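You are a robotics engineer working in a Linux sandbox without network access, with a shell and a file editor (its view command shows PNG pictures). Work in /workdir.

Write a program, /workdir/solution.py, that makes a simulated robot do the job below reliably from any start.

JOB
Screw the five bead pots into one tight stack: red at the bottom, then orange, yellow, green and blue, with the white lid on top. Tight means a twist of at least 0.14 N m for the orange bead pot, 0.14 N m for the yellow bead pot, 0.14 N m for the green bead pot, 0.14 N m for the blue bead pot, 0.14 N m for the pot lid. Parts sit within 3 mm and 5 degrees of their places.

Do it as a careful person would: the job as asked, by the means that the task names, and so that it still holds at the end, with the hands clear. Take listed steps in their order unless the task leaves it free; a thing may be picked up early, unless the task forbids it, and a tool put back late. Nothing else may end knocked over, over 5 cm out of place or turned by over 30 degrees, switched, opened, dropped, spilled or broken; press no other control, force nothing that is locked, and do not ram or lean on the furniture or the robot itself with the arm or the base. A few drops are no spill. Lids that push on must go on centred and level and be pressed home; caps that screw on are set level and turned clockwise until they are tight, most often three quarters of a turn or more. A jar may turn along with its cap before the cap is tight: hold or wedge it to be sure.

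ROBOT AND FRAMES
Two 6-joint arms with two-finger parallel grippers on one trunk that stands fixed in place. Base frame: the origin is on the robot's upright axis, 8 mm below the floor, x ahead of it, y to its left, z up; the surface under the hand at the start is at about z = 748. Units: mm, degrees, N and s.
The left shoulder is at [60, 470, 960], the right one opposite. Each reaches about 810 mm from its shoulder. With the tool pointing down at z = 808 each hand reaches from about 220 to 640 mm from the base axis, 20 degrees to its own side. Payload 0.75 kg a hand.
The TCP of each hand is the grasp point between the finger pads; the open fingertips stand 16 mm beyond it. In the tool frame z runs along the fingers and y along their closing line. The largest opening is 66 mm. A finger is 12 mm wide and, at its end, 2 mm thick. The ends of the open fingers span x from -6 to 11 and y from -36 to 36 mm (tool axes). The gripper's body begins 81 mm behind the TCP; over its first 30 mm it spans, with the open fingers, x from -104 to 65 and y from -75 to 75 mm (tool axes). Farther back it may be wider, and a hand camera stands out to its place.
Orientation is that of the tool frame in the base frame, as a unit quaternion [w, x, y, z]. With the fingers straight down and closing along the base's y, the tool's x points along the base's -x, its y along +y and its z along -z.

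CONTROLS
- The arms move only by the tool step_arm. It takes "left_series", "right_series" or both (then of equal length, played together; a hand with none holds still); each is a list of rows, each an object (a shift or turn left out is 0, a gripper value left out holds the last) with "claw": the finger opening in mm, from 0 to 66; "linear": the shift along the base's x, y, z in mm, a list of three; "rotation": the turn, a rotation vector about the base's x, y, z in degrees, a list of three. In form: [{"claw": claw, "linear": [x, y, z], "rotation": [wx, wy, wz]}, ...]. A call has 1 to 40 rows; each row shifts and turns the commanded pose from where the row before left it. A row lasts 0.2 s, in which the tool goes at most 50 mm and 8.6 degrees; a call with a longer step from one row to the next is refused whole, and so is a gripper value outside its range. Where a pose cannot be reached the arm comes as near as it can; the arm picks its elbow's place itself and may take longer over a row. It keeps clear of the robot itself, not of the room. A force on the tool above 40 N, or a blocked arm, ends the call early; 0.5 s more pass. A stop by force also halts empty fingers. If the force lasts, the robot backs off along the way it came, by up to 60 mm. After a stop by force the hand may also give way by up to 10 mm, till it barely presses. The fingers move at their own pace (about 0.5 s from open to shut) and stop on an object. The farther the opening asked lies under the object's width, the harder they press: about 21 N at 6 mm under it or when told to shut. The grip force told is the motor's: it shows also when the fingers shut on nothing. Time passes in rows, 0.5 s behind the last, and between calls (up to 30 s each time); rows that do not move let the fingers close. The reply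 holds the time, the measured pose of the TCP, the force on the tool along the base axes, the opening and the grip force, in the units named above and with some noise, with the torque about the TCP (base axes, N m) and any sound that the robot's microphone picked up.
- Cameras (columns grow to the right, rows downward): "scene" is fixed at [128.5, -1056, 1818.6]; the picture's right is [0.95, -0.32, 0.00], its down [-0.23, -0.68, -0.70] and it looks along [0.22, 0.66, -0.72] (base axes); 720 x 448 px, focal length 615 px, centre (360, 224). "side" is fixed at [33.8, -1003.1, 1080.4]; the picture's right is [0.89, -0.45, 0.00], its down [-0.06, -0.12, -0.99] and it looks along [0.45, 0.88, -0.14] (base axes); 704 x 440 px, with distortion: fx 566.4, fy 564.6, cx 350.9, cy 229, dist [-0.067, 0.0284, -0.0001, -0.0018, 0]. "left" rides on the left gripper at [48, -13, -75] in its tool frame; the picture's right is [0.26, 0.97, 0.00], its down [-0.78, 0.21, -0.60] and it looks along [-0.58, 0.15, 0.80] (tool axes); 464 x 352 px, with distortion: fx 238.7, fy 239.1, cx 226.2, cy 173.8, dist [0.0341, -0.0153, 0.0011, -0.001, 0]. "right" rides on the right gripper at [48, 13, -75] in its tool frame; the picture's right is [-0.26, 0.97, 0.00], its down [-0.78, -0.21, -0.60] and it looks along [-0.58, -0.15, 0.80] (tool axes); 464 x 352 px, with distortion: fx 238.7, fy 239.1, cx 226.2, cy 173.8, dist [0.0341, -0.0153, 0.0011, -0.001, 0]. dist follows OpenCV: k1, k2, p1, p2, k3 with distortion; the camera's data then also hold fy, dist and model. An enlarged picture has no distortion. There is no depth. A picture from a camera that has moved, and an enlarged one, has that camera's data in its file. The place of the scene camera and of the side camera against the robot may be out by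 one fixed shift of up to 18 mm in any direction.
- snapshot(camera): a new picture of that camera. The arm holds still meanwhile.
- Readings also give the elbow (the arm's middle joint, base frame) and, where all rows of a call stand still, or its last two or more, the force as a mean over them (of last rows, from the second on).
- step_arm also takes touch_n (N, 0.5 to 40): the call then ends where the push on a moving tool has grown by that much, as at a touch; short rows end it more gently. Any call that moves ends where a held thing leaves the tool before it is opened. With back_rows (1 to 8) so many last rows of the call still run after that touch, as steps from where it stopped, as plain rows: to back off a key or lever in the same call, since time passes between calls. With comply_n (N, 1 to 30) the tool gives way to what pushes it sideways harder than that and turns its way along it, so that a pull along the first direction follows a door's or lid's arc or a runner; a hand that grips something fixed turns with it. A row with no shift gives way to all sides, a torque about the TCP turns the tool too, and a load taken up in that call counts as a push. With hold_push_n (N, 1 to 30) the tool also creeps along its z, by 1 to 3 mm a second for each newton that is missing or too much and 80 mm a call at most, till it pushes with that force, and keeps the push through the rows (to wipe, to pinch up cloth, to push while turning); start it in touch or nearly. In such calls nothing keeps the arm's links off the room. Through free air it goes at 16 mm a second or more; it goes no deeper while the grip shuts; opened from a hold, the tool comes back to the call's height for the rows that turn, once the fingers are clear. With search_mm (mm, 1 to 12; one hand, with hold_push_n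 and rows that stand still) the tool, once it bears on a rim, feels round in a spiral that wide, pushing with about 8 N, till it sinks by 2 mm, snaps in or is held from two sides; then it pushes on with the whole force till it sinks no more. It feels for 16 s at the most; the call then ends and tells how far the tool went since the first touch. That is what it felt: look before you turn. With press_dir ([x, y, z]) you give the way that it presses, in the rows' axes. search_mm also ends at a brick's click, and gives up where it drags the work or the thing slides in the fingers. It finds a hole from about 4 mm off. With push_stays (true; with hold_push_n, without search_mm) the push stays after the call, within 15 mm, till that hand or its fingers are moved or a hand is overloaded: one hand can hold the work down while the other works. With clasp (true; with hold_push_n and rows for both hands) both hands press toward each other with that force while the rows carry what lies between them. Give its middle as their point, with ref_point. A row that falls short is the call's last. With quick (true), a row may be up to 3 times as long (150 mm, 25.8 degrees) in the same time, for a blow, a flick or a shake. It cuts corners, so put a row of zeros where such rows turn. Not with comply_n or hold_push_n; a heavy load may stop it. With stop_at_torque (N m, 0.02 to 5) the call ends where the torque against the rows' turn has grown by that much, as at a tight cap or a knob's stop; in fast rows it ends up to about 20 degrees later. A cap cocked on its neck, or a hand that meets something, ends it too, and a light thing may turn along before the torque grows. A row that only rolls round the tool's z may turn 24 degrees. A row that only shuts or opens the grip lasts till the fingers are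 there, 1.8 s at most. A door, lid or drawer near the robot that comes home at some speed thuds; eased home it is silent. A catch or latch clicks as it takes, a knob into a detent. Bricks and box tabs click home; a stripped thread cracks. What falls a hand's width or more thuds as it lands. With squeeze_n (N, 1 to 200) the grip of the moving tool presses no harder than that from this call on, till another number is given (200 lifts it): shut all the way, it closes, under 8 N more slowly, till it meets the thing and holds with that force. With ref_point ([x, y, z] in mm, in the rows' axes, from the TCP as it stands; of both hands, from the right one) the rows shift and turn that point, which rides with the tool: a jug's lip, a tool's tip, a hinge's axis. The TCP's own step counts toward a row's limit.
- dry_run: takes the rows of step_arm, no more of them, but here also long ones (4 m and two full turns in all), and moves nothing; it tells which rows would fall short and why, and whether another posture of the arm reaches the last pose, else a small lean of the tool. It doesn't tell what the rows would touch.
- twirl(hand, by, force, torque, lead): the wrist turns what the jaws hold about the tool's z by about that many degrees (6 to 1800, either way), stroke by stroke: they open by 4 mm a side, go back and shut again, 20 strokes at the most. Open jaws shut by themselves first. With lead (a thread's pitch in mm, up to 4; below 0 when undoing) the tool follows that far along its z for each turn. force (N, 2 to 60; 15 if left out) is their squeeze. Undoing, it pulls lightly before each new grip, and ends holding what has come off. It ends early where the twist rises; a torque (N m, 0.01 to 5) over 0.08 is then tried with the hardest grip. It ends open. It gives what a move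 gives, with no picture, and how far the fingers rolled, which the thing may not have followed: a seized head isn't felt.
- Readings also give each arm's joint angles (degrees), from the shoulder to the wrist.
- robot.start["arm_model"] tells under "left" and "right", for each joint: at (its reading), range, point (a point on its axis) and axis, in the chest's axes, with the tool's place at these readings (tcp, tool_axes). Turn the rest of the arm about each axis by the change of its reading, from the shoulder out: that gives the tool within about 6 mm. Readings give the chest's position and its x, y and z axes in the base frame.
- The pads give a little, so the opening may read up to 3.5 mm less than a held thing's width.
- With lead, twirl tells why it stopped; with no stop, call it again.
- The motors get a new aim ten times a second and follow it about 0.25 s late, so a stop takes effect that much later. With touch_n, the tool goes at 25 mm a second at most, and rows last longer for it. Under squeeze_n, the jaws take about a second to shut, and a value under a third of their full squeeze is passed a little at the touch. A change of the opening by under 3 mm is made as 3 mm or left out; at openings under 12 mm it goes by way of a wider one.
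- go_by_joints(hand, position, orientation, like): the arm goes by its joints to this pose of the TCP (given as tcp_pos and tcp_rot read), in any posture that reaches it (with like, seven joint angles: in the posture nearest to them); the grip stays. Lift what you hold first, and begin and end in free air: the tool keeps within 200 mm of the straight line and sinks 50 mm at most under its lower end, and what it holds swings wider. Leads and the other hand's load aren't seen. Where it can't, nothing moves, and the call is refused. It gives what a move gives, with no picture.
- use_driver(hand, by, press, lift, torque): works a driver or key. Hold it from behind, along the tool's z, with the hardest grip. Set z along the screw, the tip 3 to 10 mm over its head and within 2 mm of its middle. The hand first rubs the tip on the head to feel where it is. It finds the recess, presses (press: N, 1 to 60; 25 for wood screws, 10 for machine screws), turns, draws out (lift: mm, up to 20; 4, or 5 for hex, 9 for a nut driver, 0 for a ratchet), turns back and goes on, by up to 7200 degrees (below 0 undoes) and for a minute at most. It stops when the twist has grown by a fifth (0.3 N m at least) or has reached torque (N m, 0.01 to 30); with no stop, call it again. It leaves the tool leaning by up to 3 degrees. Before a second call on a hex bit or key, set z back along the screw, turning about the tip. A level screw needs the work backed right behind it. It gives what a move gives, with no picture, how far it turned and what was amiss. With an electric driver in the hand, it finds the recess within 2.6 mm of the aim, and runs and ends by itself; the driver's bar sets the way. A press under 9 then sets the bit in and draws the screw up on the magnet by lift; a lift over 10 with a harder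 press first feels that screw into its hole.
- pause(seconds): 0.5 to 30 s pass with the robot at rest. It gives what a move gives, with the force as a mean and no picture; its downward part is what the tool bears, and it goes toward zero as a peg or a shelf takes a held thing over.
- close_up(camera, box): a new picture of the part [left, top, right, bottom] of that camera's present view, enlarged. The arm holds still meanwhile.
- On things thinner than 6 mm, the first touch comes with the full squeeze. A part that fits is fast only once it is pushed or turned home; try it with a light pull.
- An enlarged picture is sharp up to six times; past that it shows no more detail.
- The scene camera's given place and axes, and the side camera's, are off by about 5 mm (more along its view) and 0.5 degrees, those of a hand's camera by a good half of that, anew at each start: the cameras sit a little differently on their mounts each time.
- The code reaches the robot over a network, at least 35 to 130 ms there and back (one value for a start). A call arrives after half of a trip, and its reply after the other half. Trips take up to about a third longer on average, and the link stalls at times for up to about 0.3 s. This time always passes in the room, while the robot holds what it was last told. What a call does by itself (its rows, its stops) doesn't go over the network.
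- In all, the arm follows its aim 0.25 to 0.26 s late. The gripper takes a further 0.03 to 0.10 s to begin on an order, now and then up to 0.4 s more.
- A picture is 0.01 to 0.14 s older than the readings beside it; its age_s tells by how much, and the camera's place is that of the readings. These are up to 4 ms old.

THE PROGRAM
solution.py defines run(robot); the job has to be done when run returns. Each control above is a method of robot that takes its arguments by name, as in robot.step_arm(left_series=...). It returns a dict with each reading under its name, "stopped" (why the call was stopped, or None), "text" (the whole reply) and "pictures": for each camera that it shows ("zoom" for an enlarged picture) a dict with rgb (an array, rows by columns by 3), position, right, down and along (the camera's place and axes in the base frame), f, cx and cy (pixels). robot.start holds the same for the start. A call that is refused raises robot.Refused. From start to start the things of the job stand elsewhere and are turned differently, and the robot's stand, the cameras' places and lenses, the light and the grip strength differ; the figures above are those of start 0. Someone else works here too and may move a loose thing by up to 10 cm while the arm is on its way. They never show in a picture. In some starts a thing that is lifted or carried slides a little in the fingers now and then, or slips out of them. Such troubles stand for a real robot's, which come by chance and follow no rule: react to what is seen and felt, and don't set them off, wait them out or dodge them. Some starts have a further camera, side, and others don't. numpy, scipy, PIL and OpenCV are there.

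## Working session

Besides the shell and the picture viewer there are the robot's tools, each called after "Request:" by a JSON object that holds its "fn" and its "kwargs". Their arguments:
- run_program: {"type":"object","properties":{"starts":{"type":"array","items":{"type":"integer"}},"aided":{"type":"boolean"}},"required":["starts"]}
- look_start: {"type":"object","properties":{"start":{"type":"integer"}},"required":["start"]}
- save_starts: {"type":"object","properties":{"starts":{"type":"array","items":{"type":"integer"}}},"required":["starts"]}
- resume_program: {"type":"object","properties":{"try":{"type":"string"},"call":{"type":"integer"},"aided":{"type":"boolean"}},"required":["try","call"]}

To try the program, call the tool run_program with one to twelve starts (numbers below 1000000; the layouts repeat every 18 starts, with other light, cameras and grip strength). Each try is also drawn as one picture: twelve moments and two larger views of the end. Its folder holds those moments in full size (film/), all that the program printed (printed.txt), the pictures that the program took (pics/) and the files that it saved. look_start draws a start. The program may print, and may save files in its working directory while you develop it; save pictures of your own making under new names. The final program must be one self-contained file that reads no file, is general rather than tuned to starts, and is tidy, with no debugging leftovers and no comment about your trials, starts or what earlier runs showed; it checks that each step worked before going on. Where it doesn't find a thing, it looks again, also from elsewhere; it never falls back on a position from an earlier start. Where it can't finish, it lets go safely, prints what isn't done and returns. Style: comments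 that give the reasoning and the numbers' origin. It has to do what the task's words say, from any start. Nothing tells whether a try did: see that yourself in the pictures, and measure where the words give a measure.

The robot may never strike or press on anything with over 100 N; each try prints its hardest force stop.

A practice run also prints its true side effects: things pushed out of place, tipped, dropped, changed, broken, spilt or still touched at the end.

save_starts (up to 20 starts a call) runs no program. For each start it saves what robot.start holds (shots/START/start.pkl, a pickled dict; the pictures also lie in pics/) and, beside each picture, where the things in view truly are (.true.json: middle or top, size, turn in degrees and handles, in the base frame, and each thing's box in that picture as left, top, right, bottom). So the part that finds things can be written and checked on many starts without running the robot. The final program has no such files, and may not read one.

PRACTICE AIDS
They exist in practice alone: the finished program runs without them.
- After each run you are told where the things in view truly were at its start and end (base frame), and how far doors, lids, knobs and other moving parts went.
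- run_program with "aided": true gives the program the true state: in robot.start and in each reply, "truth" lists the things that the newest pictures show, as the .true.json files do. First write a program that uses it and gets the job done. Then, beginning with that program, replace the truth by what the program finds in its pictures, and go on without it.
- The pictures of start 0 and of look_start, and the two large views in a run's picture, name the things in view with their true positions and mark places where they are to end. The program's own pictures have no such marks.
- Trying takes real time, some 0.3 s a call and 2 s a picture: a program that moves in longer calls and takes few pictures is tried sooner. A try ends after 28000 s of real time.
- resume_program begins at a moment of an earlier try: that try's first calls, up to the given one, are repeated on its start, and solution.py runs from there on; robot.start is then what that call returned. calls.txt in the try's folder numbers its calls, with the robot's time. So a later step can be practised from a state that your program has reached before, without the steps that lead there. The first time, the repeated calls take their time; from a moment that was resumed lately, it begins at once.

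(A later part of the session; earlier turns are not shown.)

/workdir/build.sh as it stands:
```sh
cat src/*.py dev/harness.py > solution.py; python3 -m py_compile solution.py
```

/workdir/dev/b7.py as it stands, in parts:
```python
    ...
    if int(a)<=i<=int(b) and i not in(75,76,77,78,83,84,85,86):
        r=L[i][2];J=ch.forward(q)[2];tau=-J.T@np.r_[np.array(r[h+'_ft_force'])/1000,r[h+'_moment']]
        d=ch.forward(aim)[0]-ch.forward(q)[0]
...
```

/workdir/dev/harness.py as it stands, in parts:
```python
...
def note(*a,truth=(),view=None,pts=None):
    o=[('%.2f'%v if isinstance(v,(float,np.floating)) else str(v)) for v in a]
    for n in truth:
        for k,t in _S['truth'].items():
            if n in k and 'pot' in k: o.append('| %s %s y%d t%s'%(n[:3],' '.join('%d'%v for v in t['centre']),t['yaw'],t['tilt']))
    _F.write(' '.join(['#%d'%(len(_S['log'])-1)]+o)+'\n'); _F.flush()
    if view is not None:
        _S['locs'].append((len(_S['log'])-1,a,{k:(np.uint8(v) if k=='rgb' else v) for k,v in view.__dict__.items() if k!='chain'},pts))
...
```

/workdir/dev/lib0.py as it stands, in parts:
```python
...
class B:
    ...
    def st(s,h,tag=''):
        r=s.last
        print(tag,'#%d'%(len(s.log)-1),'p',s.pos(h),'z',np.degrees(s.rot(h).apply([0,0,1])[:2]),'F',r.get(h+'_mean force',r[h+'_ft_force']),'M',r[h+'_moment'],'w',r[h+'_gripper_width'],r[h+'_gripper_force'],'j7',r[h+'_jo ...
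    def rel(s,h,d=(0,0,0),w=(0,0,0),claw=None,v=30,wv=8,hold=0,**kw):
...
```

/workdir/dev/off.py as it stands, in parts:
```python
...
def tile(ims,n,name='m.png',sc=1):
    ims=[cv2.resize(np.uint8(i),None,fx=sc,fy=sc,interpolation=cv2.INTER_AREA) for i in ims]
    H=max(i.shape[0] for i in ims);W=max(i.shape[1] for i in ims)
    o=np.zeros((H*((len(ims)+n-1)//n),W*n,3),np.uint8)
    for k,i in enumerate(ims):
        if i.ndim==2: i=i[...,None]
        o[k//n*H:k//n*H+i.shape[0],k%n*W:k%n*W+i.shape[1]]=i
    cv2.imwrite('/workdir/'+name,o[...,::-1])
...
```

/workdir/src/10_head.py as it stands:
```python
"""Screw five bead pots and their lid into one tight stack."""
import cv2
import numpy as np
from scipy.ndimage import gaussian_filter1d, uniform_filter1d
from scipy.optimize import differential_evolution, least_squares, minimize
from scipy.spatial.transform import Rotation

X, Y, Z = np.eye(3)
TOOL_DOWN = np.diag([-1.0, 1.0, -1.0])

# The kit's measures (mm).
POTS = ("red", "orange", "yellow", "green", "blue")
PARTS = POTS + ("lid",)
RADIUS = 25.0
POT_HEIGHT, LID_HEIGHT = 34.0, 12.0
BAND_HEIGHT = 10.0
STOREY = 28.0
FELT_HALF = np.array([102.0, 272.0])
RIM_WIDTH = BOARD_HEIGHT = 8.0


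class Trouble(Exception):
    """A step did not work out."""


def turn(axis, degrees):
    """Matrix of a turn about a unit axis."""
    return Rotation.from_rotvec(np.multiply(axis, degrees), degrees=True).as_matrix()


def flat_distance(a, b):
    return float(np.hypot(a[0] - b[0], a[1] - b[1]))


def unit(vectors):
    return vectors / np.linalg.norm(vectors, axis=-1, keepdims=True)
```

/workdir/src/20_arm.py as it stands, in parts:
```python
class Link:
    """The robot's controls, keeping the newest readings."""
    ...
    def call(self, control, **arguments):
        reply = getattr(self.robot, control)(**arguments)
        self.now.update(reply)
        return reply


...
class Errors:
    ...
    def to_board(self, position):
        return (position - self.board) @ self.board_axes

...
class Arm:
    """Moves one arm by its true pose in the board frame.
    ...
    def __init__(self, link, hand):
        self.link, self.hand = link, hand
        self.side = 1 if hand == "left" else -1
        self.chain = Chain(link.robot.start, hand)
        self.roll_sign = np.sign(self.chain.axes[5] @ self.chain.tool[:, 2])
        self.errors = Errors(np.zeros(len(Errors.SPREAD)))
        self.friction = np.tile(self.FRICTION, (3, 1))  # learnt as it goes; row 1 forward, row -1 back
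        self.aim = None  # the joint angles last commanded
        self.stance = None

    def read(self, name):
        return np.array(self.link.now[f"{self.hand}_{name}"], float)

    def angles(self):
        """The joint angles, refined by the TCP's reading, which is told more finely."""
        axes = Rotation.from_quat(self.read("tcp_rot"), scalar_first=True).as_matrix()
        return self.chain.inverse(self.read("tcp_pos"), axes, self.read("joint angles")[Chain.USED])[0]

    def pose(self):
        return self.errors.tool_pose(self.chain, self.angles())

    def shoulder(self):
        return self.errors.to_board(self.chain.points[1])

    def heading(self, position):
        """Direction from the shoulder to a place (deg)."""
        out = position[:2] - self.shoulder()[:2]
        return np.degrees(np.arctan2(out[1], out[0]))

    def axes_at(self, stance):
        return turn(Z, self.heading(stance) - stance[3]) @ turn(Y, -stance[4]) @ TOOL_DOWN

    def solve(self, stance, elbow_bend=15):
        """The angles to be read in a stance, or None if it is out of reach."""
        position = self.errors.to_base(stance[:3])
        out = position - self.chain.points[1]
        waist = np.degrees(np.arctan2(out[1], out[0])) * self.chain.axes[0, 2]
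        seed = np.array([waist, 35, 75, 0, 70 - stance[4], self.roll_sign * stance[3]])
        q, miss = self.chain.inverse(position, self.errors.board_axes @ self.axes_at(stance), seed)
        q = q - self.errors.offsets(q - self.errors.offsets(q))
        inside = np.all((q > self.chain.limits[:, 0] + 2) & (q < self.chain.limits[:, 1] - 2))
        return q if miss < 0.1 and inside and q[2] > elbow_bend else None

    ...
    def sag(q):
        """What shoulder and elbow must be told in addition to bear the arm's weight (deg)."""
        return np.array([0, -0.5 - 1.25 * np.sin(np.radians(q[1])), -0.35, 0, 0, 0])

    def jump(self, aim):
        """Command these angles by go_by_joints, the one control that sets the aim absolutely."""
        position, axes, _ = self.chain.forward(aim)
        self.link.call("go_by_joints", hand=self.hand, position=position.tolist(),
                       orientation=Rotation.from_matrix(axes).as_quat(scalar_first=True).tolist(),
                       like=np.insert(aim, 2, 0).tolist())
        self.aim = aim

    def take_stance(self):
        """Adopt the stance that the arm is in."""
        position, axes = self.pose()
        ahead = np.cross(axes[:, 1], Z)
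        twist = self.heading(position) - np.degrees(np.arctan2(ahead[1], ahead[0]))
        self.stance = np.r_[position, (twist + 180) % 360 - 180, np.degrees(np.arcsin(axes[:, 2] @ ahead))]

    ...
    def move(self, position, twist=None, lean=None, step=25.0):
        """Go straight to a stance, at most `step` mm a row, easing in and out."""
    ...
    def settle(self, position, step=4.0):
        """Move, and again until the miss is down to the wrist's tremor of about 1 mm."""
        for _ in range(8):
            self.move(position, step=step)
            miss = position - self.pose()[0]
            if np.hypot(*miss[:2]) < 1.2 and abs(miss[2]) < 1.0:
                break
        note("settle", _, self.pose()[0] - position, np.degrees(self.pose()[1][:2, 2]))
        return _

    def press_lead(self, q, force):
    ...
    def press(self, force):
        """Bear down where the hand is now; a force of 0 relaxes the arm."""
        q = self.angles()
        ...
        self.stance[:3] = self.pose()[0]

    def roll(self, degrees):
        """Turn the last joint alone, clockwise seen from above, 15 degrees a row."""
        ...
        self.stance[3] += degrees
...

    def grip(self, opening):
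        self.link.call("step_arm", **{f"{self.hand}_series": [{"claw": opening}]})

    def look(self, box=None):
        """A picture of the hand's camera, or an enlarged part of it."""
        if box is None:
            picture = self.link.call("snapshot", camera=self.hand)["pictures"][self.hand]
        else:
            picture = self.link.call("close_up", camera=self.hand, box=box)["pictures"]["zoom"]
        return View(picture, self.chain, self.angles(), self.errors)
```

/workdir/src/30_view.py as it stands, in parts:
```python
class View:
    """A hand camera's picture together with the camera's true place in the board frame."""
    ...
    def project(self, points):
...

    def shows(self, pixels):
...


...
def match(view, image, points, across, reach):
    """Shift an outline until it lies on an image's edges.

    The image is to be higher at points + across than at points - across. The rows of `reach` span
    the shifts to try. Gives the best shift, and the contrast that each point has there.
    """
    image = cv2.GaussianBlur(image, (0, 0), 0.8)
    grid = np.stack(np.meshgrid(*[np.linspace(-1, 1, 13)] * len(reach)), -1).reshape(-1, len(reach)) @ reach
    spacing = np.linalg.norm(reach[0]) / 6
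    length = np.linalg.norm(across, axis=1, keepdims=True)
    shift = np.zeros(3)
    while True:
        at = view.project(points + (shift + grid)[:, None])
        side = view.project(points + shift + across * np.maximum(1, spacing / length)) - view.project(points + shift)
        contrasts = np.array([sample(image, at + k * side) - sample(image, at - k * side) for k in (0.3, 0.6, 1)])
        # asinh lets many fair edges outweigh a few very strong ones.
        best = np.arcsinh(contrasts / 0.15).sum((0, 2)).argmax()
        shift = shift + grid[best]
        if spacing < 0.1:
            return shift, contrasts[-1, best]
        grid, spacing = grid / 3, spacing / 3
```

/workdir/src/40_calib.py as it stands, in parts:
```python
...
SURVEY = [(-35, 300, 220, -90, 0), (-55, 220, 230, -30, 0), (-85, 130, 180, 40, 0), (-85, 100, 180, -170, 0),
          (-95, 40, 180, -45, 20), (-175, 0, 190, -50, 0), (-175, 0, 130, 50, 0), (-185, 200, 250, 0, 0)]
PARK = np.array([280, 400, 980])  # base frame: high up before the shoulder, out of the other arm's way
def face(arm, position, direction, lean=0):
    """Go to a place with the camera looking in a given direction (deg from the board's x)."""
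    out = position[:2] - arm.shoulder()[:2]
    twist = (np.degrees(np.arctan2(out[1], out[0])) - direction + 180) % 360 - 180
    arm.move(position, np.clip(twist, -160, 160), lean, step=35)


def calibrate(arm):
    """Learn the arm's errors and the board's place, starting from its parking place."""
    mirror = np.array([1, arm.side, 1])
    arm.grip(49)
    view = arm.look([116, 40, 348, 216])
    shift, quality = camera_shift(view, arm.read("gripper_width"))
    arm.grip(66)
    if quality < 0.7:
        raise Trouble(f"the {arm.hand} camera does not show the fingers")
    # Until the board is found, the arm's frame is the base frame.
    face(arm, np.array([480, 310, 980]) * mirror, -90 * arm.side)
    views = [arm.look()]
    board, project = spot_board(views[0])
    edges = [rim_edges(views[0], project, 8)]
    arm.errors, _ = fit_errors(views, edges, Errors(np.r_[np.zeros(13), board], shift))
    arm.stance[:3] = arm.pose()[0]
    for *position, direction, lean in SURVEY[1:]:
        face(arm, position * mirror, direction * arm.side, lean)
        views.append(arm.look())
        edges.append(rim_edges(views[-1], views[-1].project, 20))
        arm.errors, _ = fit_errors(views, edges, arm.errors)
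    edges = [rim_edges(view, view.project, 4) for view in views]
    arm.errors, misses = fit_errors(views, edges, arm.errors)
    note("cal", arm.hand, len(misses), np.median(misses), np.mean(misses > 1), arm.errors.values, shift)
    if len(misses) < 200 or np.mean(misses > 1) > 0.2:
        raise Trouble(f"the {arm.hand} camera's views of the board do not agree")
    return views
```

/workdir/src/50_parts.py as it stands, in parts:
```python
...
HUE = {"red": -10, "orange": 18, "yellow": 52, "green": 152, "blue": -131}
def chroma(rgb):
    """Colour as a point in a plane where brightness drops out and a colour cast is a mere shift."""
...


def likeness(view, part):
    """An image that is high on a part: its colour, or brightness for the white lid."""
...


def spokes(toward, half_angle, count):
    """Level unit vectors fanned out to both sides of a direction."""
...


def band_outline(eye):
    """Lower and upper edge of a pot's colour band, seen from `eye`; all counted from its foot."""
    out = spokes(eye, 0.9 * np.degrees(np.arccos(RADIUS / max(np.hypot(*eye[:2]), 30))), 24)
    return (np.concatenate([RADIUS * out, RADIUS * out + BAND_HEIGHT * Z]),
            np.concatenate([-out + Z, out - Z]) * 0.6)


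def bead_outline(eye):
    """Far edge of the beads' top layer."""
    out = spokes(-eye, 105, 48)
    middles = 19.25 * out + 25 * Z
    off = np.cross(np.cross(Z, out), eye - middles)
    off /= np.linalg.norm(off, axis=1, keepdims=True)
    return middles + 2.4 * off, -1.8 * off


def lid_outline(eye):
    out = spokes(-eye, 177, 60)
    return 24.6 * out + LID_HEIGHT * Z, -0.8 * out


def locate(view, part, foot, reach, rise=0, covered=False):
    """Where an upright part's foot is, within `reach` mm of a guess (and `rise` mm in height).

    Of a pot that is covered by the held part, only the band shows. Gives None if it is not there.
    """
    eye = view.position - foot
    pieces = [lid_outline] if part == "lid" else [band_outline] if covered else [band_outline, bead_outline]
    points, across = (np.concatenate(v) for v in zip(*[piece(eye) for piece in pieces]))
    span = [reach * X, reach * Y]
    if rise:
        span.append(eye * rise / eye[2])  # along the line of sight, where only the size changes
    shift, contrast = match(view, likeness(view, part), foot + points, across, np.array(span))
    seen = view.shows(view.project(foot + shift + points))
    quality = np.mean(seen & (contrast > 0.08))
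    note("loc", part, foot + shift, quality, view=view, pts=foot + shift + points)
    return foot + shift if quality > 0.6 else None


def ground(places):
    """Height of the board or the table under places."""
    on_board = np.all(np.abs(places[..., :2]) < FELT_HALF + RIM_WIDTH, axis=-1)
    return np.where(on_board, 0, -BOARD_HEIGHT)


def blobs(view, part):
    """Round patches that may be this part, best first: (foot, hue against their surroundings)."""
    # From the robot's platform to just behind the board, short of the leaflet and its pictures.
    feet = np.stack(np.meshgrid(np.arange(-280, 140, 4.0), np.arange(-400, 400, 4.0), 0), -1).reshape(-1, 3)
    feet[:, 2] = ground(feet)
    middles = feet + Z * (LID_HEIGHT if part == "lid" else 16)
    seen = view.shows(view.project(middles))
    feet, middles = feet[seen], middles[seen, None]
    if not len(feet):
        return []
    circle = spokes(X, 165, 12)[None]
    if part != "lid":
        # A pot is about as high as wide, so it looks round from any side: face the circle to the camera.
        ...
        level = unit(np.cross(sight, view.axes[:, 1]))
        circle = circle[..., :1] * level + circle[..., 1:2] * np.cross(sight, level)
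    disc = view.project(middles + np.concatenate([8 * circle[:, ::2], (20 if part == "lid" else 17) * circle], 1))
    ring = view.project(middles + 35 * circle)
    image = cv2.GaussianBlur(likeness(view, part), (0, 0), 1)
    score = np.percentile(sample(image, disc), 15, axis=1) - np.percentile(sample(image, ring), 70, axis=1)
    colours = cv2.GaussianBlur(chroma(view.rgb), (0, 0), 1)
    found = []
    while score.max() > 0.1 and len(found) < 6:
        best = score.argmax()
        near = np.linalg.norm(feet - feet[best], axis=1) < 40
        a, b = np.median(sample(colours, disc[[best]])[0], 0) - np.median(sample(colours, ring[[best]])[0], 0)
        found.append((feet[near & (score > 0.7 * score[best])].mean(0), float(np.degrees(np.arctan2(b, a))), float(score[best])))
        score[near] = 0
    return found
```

```bash
cd /workdir && python3 - <<'E'
s=open('src/30_view.py').read()
s=s.replace('''        # asinh lets''','''        if image.ndim == 3:
            contrasts = np.linalg.norm(contrasts, axis=-1)
        # asinh lets''').replace('''The image is to be higher at points + across than at points - across. The rows of `reach` span
    the shifts to try.''','''A grey image is to be higher at points + across than at points - across, a coloured one just
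    different. The rows of `reach` span the shifts to try.''')
open('src/30_view.py','w').write(s)

s=open('src/20_arm.py').read()
s=s.replace('''        seed = np.array([waist, 35, 75, 0, 70 - stance[4], self.roll_sign * stance[3]])
''','''        pitch = 70 - stance[4] if stance[4] < 50 else -35  # a hand lying nearly flat bends the wrist back
        seed = np.array([waist, 35, 145 - stance[4] - pitch, 0, pitch, self.roll_sign * stance[3]])
''').replace("        return _\n","")
s=s.replace('''    def take_stance(self):''','''    def swing(self, position, twist, lean):
        """Go to a stance by the joints, which can change the wrist's posture. For free air only."""
        self.stance = np.r_[position, twist, lean].astype(float)
        q = self.solve(self.stance)
        if q is None:
            raise Trouble(f"the {self.hand} hand cannot reach {np.round(self.stance)}")
        self.jump(q + self.sag(q))

    def take_stance(self):''')
s=s.replace('''    def grip(self, opening):''','''    def twist(self, count=4):
        """The torque against a clockwise turn, friction included; a mean, as a reading scatters by 0.03 N m."""
        readings = []
        for _ in range(count):
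            self.link.call("pause", seconds=0.5)
            readings.append(self.read("moment")[2])
        return np.mean(readings)

    def grip(self, opening):''')
s=s.replace('''        return View(picture, self.chain, self.angles(), self.errors)
''','''        view = View(picture, self.chain, self.angles(), self.errors)
        if box is None:
            self.whole_view = view
        return view

    def zoom(self, *feet):
        """An enlarged picture of parts that stand at these places."""
        view = copy.copy(self.whole_view)
        view.q = self.angles()
        view.place(self.errors)
        pixels = view.project(np.concatenate([foot + 32 * spokes(X, 165, 12) + z * Z
                                              for foot in feet for z in (0, STOREY)]))
        low, high = np.maximum(pixels.min(0), 0), np.minimum(pixels.max(0), view.size)
        size = view.size // 8 * np.clip(np.ceil(8 * np.max((high - low) / view.size)), 3, 7)
        corner = np.clip((low + high - size) // 2, 0, view.size - size)
        return self.look([int(v) for v in (*corner, *(corner + size))])
''').replace("        self.stance = None\n","        self.stance = None\n        self.whole_view = None\n")
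open('src/20_arm.py','w').write(s)

s=open('src/10_head.py').read().replace("import cv2","import copy\nimport itertools\n\nimport cv2").replace(", minimize","")
open('src/10_head.py','w').write(s)

s=open('src/50_parts.py').read()
a=s.index('def band_outline'); b=s.index('def bead_outline')
s=s[:a]+'''def near_side(eye):
    """Half the angle of a part's wall that shows from `eye` (deg)."""
    return np.degrees(np.arccos(RADIUS / max(np.hypot(*eye[:2]), 30)))


def band_outline(eye):
    """Lower edge, upper edge and sides of a pot's colour band; `eye` and all count from its foot."""
    out = spokes(eye, 0.9 * near_side(eye), 24)
    sides = np.repeat(spokes(eye, near_side(eye), 2), 3, axis=0)
    heights = np.tile([2.5, 5, 7.5], 2)[:, None]
    return (np.concatenate([RADIUS * out, RADIUS * out + BAND_HEIGHT * Z, RADIUS * sides + heights * Z]),
            0.6 * np.concatenate([Z - out, out - Z, -sides]))


'''+s[b:]
a=s.index('def lid_outline'); b=s.index('def ground')
s=s[:a]+'''def lid_outline(eye):
    """The lid's top, and the near part of its lower edge. Its knurls make it look a little small."""
    top, bottom = spokes(-eye, 177, 60), spokes(eye, 0.9 * near_side(eye), 16)
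    return np.concatenate([24.6 * top + LID_HEIGHT * Z, 24.6 * bottom]), -0.8 * np.concatenate([top, bottom])


def locate(view, part, foot, reach, level=True, band_only=False):
    """Where an upright part's foot is, within about `reach` mm of a guess; None if it is not there.

    With `level` the guess's height is taken as known.
    """
    eye = view.position - foot
    pieces = [lid_outline] if part == "lid" else [band_outline] if band_only else [band_outline, bead_outline]
    points, across = (np.concatenate(v) for v in zip(*[piece(eye) for piece in pieces]))
    beside = unit(np.cross(eye, Z))
    span = [X, Y] if level else [beside, np.cross(beside, unit(eye)), 1.5 * unit(eye)]
    # In the hand's shadow the white lid is as often darker than the pale table as lighter.
    image = np.dstack([likeness(view, part), 2 * chroma(view.rgb)]) if part == "lid" else likeness(view, part)
    shift, contrast = match(view, image, foot + points, across, reach * np.array(span))
    seen = view.shows(view.project(foot + shift + points))
    quality = np.mean(seen & (contrast > 0.08))
    note("loc", part, foot + shift, quality, view=view, pts=foot + shift + points)
    return foot + shift if quality > 0.6 else None


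'''+s[b:]
s=s.replace("def blobs(view, part):","def blobs(view, part, height=0):").replace("feet[:, 2] = ground(feet)","feet[:, 2] = ground(feet) + height")
s=s.replace(", float(score[best])))","))").replace('score.max() > 0.1 and','score.max() > (0.2 if part == "lid" else 0.1) and')
open('src/50_parts.py','w').write(s)
s=open('src/40_calib.py').read()
s=s.replace('''    out = position[:2] - arm.shoulder()[:2]
    twist = (np.degrees(np.arctan2(out[1], out[0])) - direction + 180) % 360 - 180
''','''    twist = (arm.heading(position) - direction + 180) % 360 - 180
''')
open('src/40_calib.py','w').write(s)
E
cat > src/60_job.py <<'E'

# Points on the open hand (tool frame) that must keep clear of the other parts: the backs of the
# fingers, which thicken by 0.45 mm a millimetre, the camera, and the body's front.
HAND_POINTS = np.array(
    [(x, side * (36 + 0.45 * (16 - z)), z) for z in (16, 0, -20, -45) for x in (0.35 * z - 7, 12) for side in (1, -1)]
    + [(60, y, -65) for y in (-25, 0, 25)]
    + [(x, y, -81) for x in (65, 20, -25, -65, -104) for y in (-75, -38, 0, 38, 75)])
WOUND = -160  # the twist at which a screwing stroke begins; the roll joint ends at 175 deg
HOLD_LEAN = 59


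def height_of(part):
    return LID_HEIGHT if part == "lid" else POT_HEIGHT


class Job:
    def __init__(self, robot):
        self.link = Link(robot)
        self.arms = [Arm(self.link, "left"), Arm(self.link, "right")]
        self.arm = None  # the one at work
        self.held = None  # the foot of the part that it holds, in its tool frame
        self.feet = {}  # where each part was last seen
        self.hues = {}
        self.stack = []
        self.site = None

    # ---- getting about

    def top(self):
        return self.feet[self.stack[-1]][2] + height_of(self.stack[-1]) if self.stack else 0

    def travel(self, position, twist, lean=0):
        """Take the empty hand to a stance, high over all parts."""
        arm = self.arm

        def above(stance):
            stance = np.r_[stance[:2], max(stance[2], self.top() + POT_HEIGHT + 30), stance[3:]]
            for _ in range(20):  # the arm reaches less far high up
                if arm.solve(stance, 22) is None:
                    stance[:2] += 0.01 * (arm.shoulder() - stance[:3])[:2]
            return stance

        goal = np.r_[position, twist, lean]
        for stance in (above(arm.stance), above(goal), goal):
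            if np.abs(stance - arm.stance).max() > 1:
                arm.move(stance[:3], *stance[3:], step=40)

    def use(self, arm):
        """Make this arm the one at work, parking the other."""
        if self.arm not in (arm, None):
            self.travel(self.arm.errors.to_board(PARK * [1, self.arm.side, 1]), 0)
        self.arm = arm

    def room(self, points, part):
        """Least distance from these points to the other parts."""
        return min(np.maximum(np.linalg.norm(points[..., :2] - foot[:2], axis=-1) - RADIUS,
                              points[..., 2] - foot[2] - height_of(other)).min()
                   for other, foot in self.feet.items() if other != part)

    def carry(self, part, foot):
        """Carry the held part to just above a place: low, so that it comes to no harm if it slips."""
        arm = self.arm
        twist, lean = arm.stance[3:]
        here, there = np.r_[self.feet[part][:2], 12], np.r_[foot[:2], 12]

        def stance(place):
            return np.r_[place - arm.axes_at(np.r_[place, twist, lean]) @ self.held, twist, lean]

        def free(corner):
            way = np.concatenate([np.linspace(here, corner, 12), np.linspace(corner, there, 12)])
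            hand = np.array([s[:3] + HAND_POINTS @ arm.axes_at(s).T for s in map(stance, way)])
            return (self.room(way - 12 * Z, part) > RADIUS + 8 and self.room(hand, part) > 2
                    and arm.solve(stance(corner), 22) is not None)

        corners = [(here + there) / 2 + [x, y, 0] for x in range(-120, 61, 30) for y in range(-120, 121, 30)]
        corners.sort(key=lambda corner: flat_distance(here, corner) + flat_distance(corner, there))
        corner = next(filter(free, corners), None)
        for place in [corner, there] if corner is not None else [here + 30 * Z, there + 30 * Z, there]:
            arm.move(stance(place)[:3])

    # ---- finding things

    def prepare(self):
        """Calibrate both arms, and tell the parts apart."""
        for arm in self.arms:
            arm.swing(PARK * [1, arm.side, 1], 0, 0)
        for arm in self.arms:
            self.use(arm)
            for view in calibrate(arm):
                if not self.feet:
                    self.name_parts(view)
        if not self.feet:
            raise Trouble("the six parts are not to be seen together")
        # Both hands reach this place on the table pointing straight down, which on the board they do not.
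        self.site = np.r_[self.arm.errors.to_board(np.array([335, 0, 0]))[:2], -BOARD_HEIGHT]

    def name_parts(self, view):
        """Name the parts in a view that shows all. Hues shift, so red, orange and yellow go by their order."""
        warm = [blob for blob in blobs(view, "orange") if -60 < blob[1] < 90][:3]
        others = [[blob for blob in blobs(view, part) if part == "lid" or hue_gap(blob[1], HUE[part]) < 35][:1]
                  for part in PARTS[3:]]
        found = sum(others, sorted(warm, key=lambda blob: blob[1]))
        if len(found) == len(PARTS) and all(flat_distance(a[0], b[0]) > 40
                                            for a, b in itertools.combinations(found, 2)):
            for part, (foot, hue) in zip(PARTS, found):
                self.feet[part], self.hues[part] = np.r_[foot[:2], ground(foot)], hue
            note("parts", *self.feet.values(), *self.hues.values())

    def sight(self, part):
        """Look for a part from where the hand is."""
        height = STOREY * self.stack.index(part) if part in self.stack else 0
        for foot, hue in blobs(self.arm.look(), part, height):
            if part == "lid":
                right = self.room(foot, part) > 15
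            else:
                right = part == min(POTS, key=lambda pot: hue_gap(hue, self.hues[pot]))
            if right and (part in self.stack or self.room(foot, part) > 10):
                self.feet[part] = np.r_[foot[:2], ground(foot) + height]
                note("sight", part, foot, hue)
                return True
        return False

    def search(self, part):
        """Find a part that is not where it was, looking from one place after another."""
        for (*position, direction, lean), arm in itertools.product(SURVEY, sorted(self.arms, key=lambda a: a is not self.arm)):
            self.use(arm)
            position = np.array(position) * [1, arm.side, 1]
            position[2] = max(position[2], self.top() + 70)
            self.travel(position, arm.stance[3], lean)
            face(arm, position, direction * arm.side, lean)
            if self.sight(part):
                return
        raise Trouble(f"the {part} part is nowhere to be seen")

    # ---- taking and putting

    def grip_point(self, arm, part, foot, twist, lean=0):
        """Where the TCP goes to grip a part, with the fingertips short of its lower edge."""
        axes = arm.axes_at(np.r_[foot, twist, lean])
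        if part == "lid":
            return foot + Z * (4 + lean / 10) - axes @ [0.5, 0, 16]
        return foot + Z * 18 - axes @ [0, 0, 8]

    def plan(self, part, foot):
        """The arm, twist and lean with which to grip a part: as upright as reach and room allow."""
        arms = sorted(self.arms, key=lambda arm: flat_distance(arm.shoulder(), foot))
        for need, lean, arm in itertools.product((8, 2), (0, 10, 15, 20, 25, 30, 35, 40, 45), arms):
            for twist in (0, -20, 20, -40, 40) if lean else (0, -20, 20, -40, 40, -60, 60, -80, 80):
                stance = np.r_[self.grip_point(arm, part, foot, twist, lean), twist, lean]
                if (self.room(stance[:3] + HAND_POINTS @ arm.axes_at(stance).T, part) > need
                        and arm.solve(stance + [0, 0, 45, 0, 0], 30) is not None):
                    return arm, twist, lean
        raise Trouble(f"neither hand can get at the {part} part")

    def hover(self, part, foot, twist, lean=0):
        """Where the camera shows a part whole, from the side from which it is to be gripped."""
        axes = self.arm.axes_at(np.r_[foot, twist, lean])
        return self.grip_point(self.arm, part, foot, twist, lean) + axes @ [15, 0, -45]

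    def approach(self, part):
        """Bring a hand over a part, which someone may move meanwhile."""
        for _ in range(5):
            guess = self.feet[part]
            arm, twist, lean = self.plan(part, guess)
            note("pick", part, arm.hand, twist, lean)
            self.use(arm)
            self.travel(self.hover(part, guess, twist, lean), twist, lean)
            foot = locate(arm.zoom(guess), part, guess, 12)
            if foot is None:
                if not self.sight(part) or flat_distance(self.feet[part], guess) < 6:
                    self.search(part)
                continue
            self.feet[part] = foot
            if arm.solve(np.r_[self.grip_point(arm, part, foot, twist, lean) + 30 * Z, twist, lean], 20) is not None:
                return
        raise Trouble(f"the {part} part is not found standing upright")

    def take(self, part):
        """Grip the part that the hand is over."""
        arm, foot = self.arm, self.feet[part]
        point = self.grip_point(arm, part, foot, *arm.stance[3:])
        axes = arm.axes_at(np.r_[point, arm.stance[3:]])
        arm.move(point - 32 * axes[:, 2])
        arm.move(point - 5 * axes[:, 2], step=8)
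        arm.settle(point)
        arm.grip(0)
        self.held = (foot - point) @ axes
        self.check_held(part)

    def check_held(self, part, *others):
        """See how the part sits in the fingers now. Gives the view, which also shows `others`."""
        tcp, axes = self.arm.pose()
        view = self.arm.zoom(tcp + axes @ self.held, *others)
        foot = locate(view, part, tcp + axes @ self.held, 5, level=False)
        if foot is None or abs(self.arm.read("gripper_width") - 2 * RADIUS) > 4:
            raise Trouble(f"the {part} part is not in the fingers")
        self.feet[part], self.held = foot, (foot - tcp) @ axes
        note("held", part, self.held, self.arm.read("gripper_force"))
        return view

    def lift(self, part):
        """Take a part and raise it clear of the board."""
        self.approach(part)
        self.take(part)
        self.arm.move(self.arm.stance[:3] + (12 - ground(self.feet[part])) * Z, step=5)

    def let_go(self):
        arm = self.arm
        arm.press(0)
        arm.grip(66)
        self.held = None
        arm.move(arm.stance[:3] - 45 * arm.axes_at(arm.stance)[:, 2], step=10)

    def put(self, part, foot):
        """Carry the held part to a place and stand it there."""
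        self.carry(part, foot)
        self.check_held(part)
        point = self.arm.pose()[0] + foot - self.feet[part]
        self.arm.move(point + 4 * Z, step=5)
        self.arm.move(point - 1.5 * Z, step=1.5)
        self.feet[part] = foot
        self.let_go()

    def free_place(self, part):
        """The nearest free place on the felt where the hand at work can grip from straight above."""
        places = [np.array([x, y, 0.0]) for x in range(-70, 71, 20) for y in range(-240, 241, 20)]
        for place in sorted(places, key=lambda place: flat_distance(place, self.feet[part])):
            if (self.room(place, part) > 60 and flat_distance(place, self.site) > 170
                    and self.arm.solve(np.r_[place + 70 * Z, 0, 0], 45) is not None):
                return place
        raise Trouble("there is no free place on the board")

    # ---- screwing

    def found_stack(self):
        """Stand the red pot on the site."""
        self.lift("red")
        self.put("red", self.site)
        foot = locate(self.arm.zoom(self.site), "red", self.site, 12)
        if foot is None:
            raise Trouble("the red pot is not where it was put")
        self.feet["red"] = foot

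    def bring(self, part):
        """Bring a part over the stack, gripped from straight above."""
        self.lift(part)
        if self.arm.stance[4]:
            self.put(part, self.free_place(part))
            return self.bring(part)
        arm, seat = self.arm, self.feet[self.stack[-1]]
        self.carry(part, seat + 165 * arm.side * Y)
        arm.roll(WOUND - arm.stance[3])
        axes = arm.axes_at(np.r_[seat, WOUND, 0])
        over = seat + (POT_HEIGHT + 15) * Z - axes @ self.held + 3 * axes[:, 0]
        arm.move(np.r_[arm.stance[:2], over[2]])
        arm.move(over)

    def start_thread(self, part):
        """Set the held part on the stack. The thread catches within 2 mm and then centres it."""
        arm, below = self.arm, self.stack[-1]
        for attempt in range(9):
            view = self.check_held(part, self.feet[below])
            seat = locate(view, below, self.feet[below], 8, band_only=True)
            if seat is None:
                raise Trouble("the stack is not under the hand")
            self.feet[below] = seat
            note("SEAT", part, self.feet[part] - seat, truth=[part, below])
            if attempt:
                if flat_distance(self.feet[part], seat) < 1.3:
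                    return
                arm.press(0)
                arm.move(arm.stance[:3] + 6 * Z, step=2)
            point = seat + POT_HEIGHT * Z - arm.axes_at(arm.stance) @ self.held
            arm.settle(point + 4 * Z)
            arm.move(point - 2.5 * Z, step=1)
            arm.press(8)
        raise Trouble(f"the {part} part's thread does not catch")

    def regrip(self, part):
        """Let go, wind the wrist back, and grip the part on top afresh. Gives its height over the pot below."""
        arm, below = self.arm, self.stack[-1]
        self.feet[part] = arm.pose()[0] + arm.pose()[1] @ self.held
        self.let_go()
        arm.roll(WOUND - arm.stance[3])
        height = self.measure(part)
        self.take(part)
        return height

    def measure(self, part):
        """Look at the part on top from above. Gives its height over the pot below."""
        below = self.stack[-1]
        view = self.arm.zoom(self.feet[part], self.feet[part] - STOREY * Z)
        foot = locate(view, part, self.feet[part], 7, level=False)
        if foot is None:
            raise Trouble(f"the {part} part is not on the stack")
        self.feet[part] = foot
        for pot in self.stack:
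            self.feet[pot][:2] = foot[:2]
        note("MEASURE", part, foot[2] - self.feet[below][2], truth=[part, below, "red"])
        return foot[2] - self.feet[below][2]

    def tighten(self, part, idle, wanted):
        """Turn in small steps until the twist has risen by `wanted`, or the stroke ends."""
        arm, rise = self.arm, 0
        while arm.stance[3] < 158:
            arm.roll(min(12 if rise < 0.06 else 5, 160 - arm.stance[3]))
            rise = arm.twist() - idle
            note("roll", arm.stance[3], rise, arm.pose()[0], arm.read("ft_force"), truth=[part, "red"])
            if rise > wanted and arm.twist(6) - idle > wanted - 0.01:
                return True
        return False

    def screw(self, part):
        arm = self.arm
        arm.press(12)
        arm.roll(160 - arm.stance[3])
        idle = arm.twist(10)
        note("idle", idle)
        if self.regrip(part) > 33:
            raise Trouble(f"the {part} part does not follow its thread")
        arm.press(12)
        arm.roll(230)
        if part == "lid":
            self.finish(idle)
        else:
            arm.press(38)
            tight = self.tighten(part, idle, 0.18)
            note("TIGHT", part, tight)
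        self.check_held(part)
        self.let_go()
        self.measure(part)
        self.feet[part][2] = self.feet[self.stack[-1]][2] + STOREY

    def finish(self, idle):
        self.regrip("lid")
        helper = next(arm for arm in self.arms if arm is not self.arm)
        foot = self.feet["red"].copy()
        axes = helper.axes_at(np.r_[foot, 0, HOLD_LEAN])
        ahead = np.cross(axes[:, 1], Z)
        offset = 16 * Z - axes @ [3.5, 0, 9]
        helper.swing(foot + offset - 150 * ahead + 100 * Z, 0, HOLD_LEAN)
        helper.move(foot + offset - 45 * ahead + 15 * Z)
        for gap in (20, 0):
            view = helper.zoom(foot, foot + STOREY * Z)
            foot = locate(view, "red", foot, 6, level=False, band_only=True)
            note("HOLD", foot - self.feet["red"], helper.read("ft_force"))
            helper.settle(foot + offset - gap * ahead + 0.2 * gap * Z)
        helper.grip(0)
        helper.look(); self.link.call("snapshot", camera="scene")
        note("holding", helper.read("gripper_width"), helper.read("ft_force"), truth=["lid", "red"])
        self.arm.press(3)
        tight = self.tighten("lid", idle, 0.9)
        helper.press(0)
        helper.grip(66)
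        helper.move(foot + offset - 45 * ahead + 15 * Z, step=8)
        helper.move(foot + offset - 150 * ahead + 100 * Z)

    def add(self, part):
        if part == "red":
            return self.found_stack()
        self.bring(part)
        self.start_thread(part)
        self.screw(part)

    def work(self):
        self.prepare()
        for part in PARTS:
            for _ in range(5):
                try:
                    self.add(part)
                    break
                except Trouble as trouble:
                    print(trouble)
                    if self.held is not None:
                        foot = self.arm.pose()[0] + self.arm.pose()[1] @ self.held
                        note("LOST", part, foot)
                        self.feet[part] = np.r_[foot[:2], ground(foot)]
                        self.let_go()
            else:
                raise Trouble("gave up")
            self.stack.append(part)
        self.use(None)


def hue_gap(a, b):
    return abs((a - b + 180) % 360 - 180)


def run(robot):
    Job(robot).work()
E
sh build.sh
```

```text
(no output)
```

Request:
{"fn": "run_program", "kwargs": {"starts": [0,1], "aided": true}}

```text
start 0: the program ran to its end; ended at 558 s after 384 calls; force stops 0; side effects: none; picture: runs/022_start0/film.png
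truly, at the start (base frame, mm): red bead pot middle [514.0, 17.0, 773.0], turned -90.0 degrees; orange bead pot middle [553.0, -184.0, 773.0], turned -90.0 degrees; yellow bead pot middle [484.0, 137.0, 773.0], turned -90.0 degrees; green bead pot middle [484.0, -103.0, 773.0], turned -90.0 degrees; blue bead pot middle [555.0, 216.0, 773.0], turned -90.0 degrees; pot lid middle [574.0, -59.0, 762.0], turned -90.0 degrees; brass rod middle [425.0, -868.0, 815.0], turned -91.0 degrees; brass rod middle [424.0, -916.0, 815.0], turned -91.0 degrees; slate foot middle [312.0, -914.0, 769.0], turned -91.0 degrees; rod block middle [424.0, -916.0, 765.0], turned -91.0 degrees; sun catcher board middle [312.0, -914.0, 752.0], turned -91.0 degrees; brass rod middle [424.0, -964.0, 815.0], turned -91.0 degrees; bead pot board middle [514.0, 17.0, 752.0], turned -90.0 degrees
truly, at the end (base frame, mm): red bead pot middle [325.0, 143.0, 765.0], turned -75.0 degrees; orange bead pot middle [294.0, -243.0, 773.0], turned -111.0 degrees; yellow bead pot middle [484.0, 137.0, 773.0], turned -90.0 degrees; green bead pot middle [484.0, -103.0, 773.0], turned -90.0 degrees; blue bead pot middle [555.0, 216.0, 773.0], turned -90.0 degrees; pot lid middle [574.0, -59.0, 762.0], turned -90.0 degrees; bead pot board middle [514.0, 17.0, 752.0], turned -90.0 degrees
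the stack is not under the hand
the stack is not under the hand
the orange part is not found standing upright
the orange part is not found standing upright
the orange part is not found standing upright
Traceback (most recent call last):
  File "solution.py", line 1063, in run
    try: _run(_R(robot))
         ~~~~^^^^^^^^^^^
  File "solution.py", line 1035, in run
    Job(robot).work()
    ~~~~~~~~~~~~~~~^^
  File "solution.py", line 1025, in work
    raise Trouble("gave up")
<run_path>.Trouble: gave up

start 1: the program ran to its end; ended at 633 s after 369 calls; force stops 0; side effects: none; picture: runs/022_start1/film.png
truly, at the start (base frame, mm): red bead pot middle [509.0, 25.0, 767.0], turned -88.0 degrees; orange bead pot middle [557.0, -173.0, 767.0], turned -88.0 degrees; yellow bead pot middle [475.0, 144.0, 767.0], turned -88.0 degrees; green bead pot middle [484.0, -96.0, 767.0], turned -88.0 degrees; blue bead pot middle [542.0, 226.0, 767.0], turned -88.0 degrees; pot lid middle [572.0, -48.0, 756.0], turned -88.0 degrees; bead pot board middle [509.0, 25.0, 746.0], turned -88.0 degrees
truly, at the end (base frame, mm): red bead pot middle [333.0, 6.0, 759.0], turned -99.0 degrees; orange bead pot middle [333.0, 6.0, 791.0], turned 106.0 degrees; yellow bead pot middle [475.0, 144.0, 767.0], turned -88.0 degrees; green bead pot middle [484.0, -96.0, 767.0], turned -88.0 degrees; blue bead pot middle [542.0, 226.0, 767.0], turned -88.0 degrees; pot lid middle [572.0, -48.0, 756.0], turned -88.0 degrees; bead pot board middle [509.0, 25.0, 746.0], turned -88.0 degrees; pot stack leaflet middle [770.0, 89.0, 875.0], turned -91.0 degrees
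the red part is not in the fingers
the stack is not under the hand
the orange part is not found standing upright
the orange part is not found standing upright
the orange part is not found standing upright
the orange part is not found standing upright
Traceback (most recent call last):
  File "solution.py", line 1063, in run
    try: _run(_R(robot))
         ~~~~^^^^^^^^^^^
  File "solution.py", line 1035, in run
    Job(robot).work()
    ~~~~~~~~~~~~~~~^^
  File "solution.py", line 1025, in work
    raise Trouble("gave up")
<run_path>.Trouble: gave up
```

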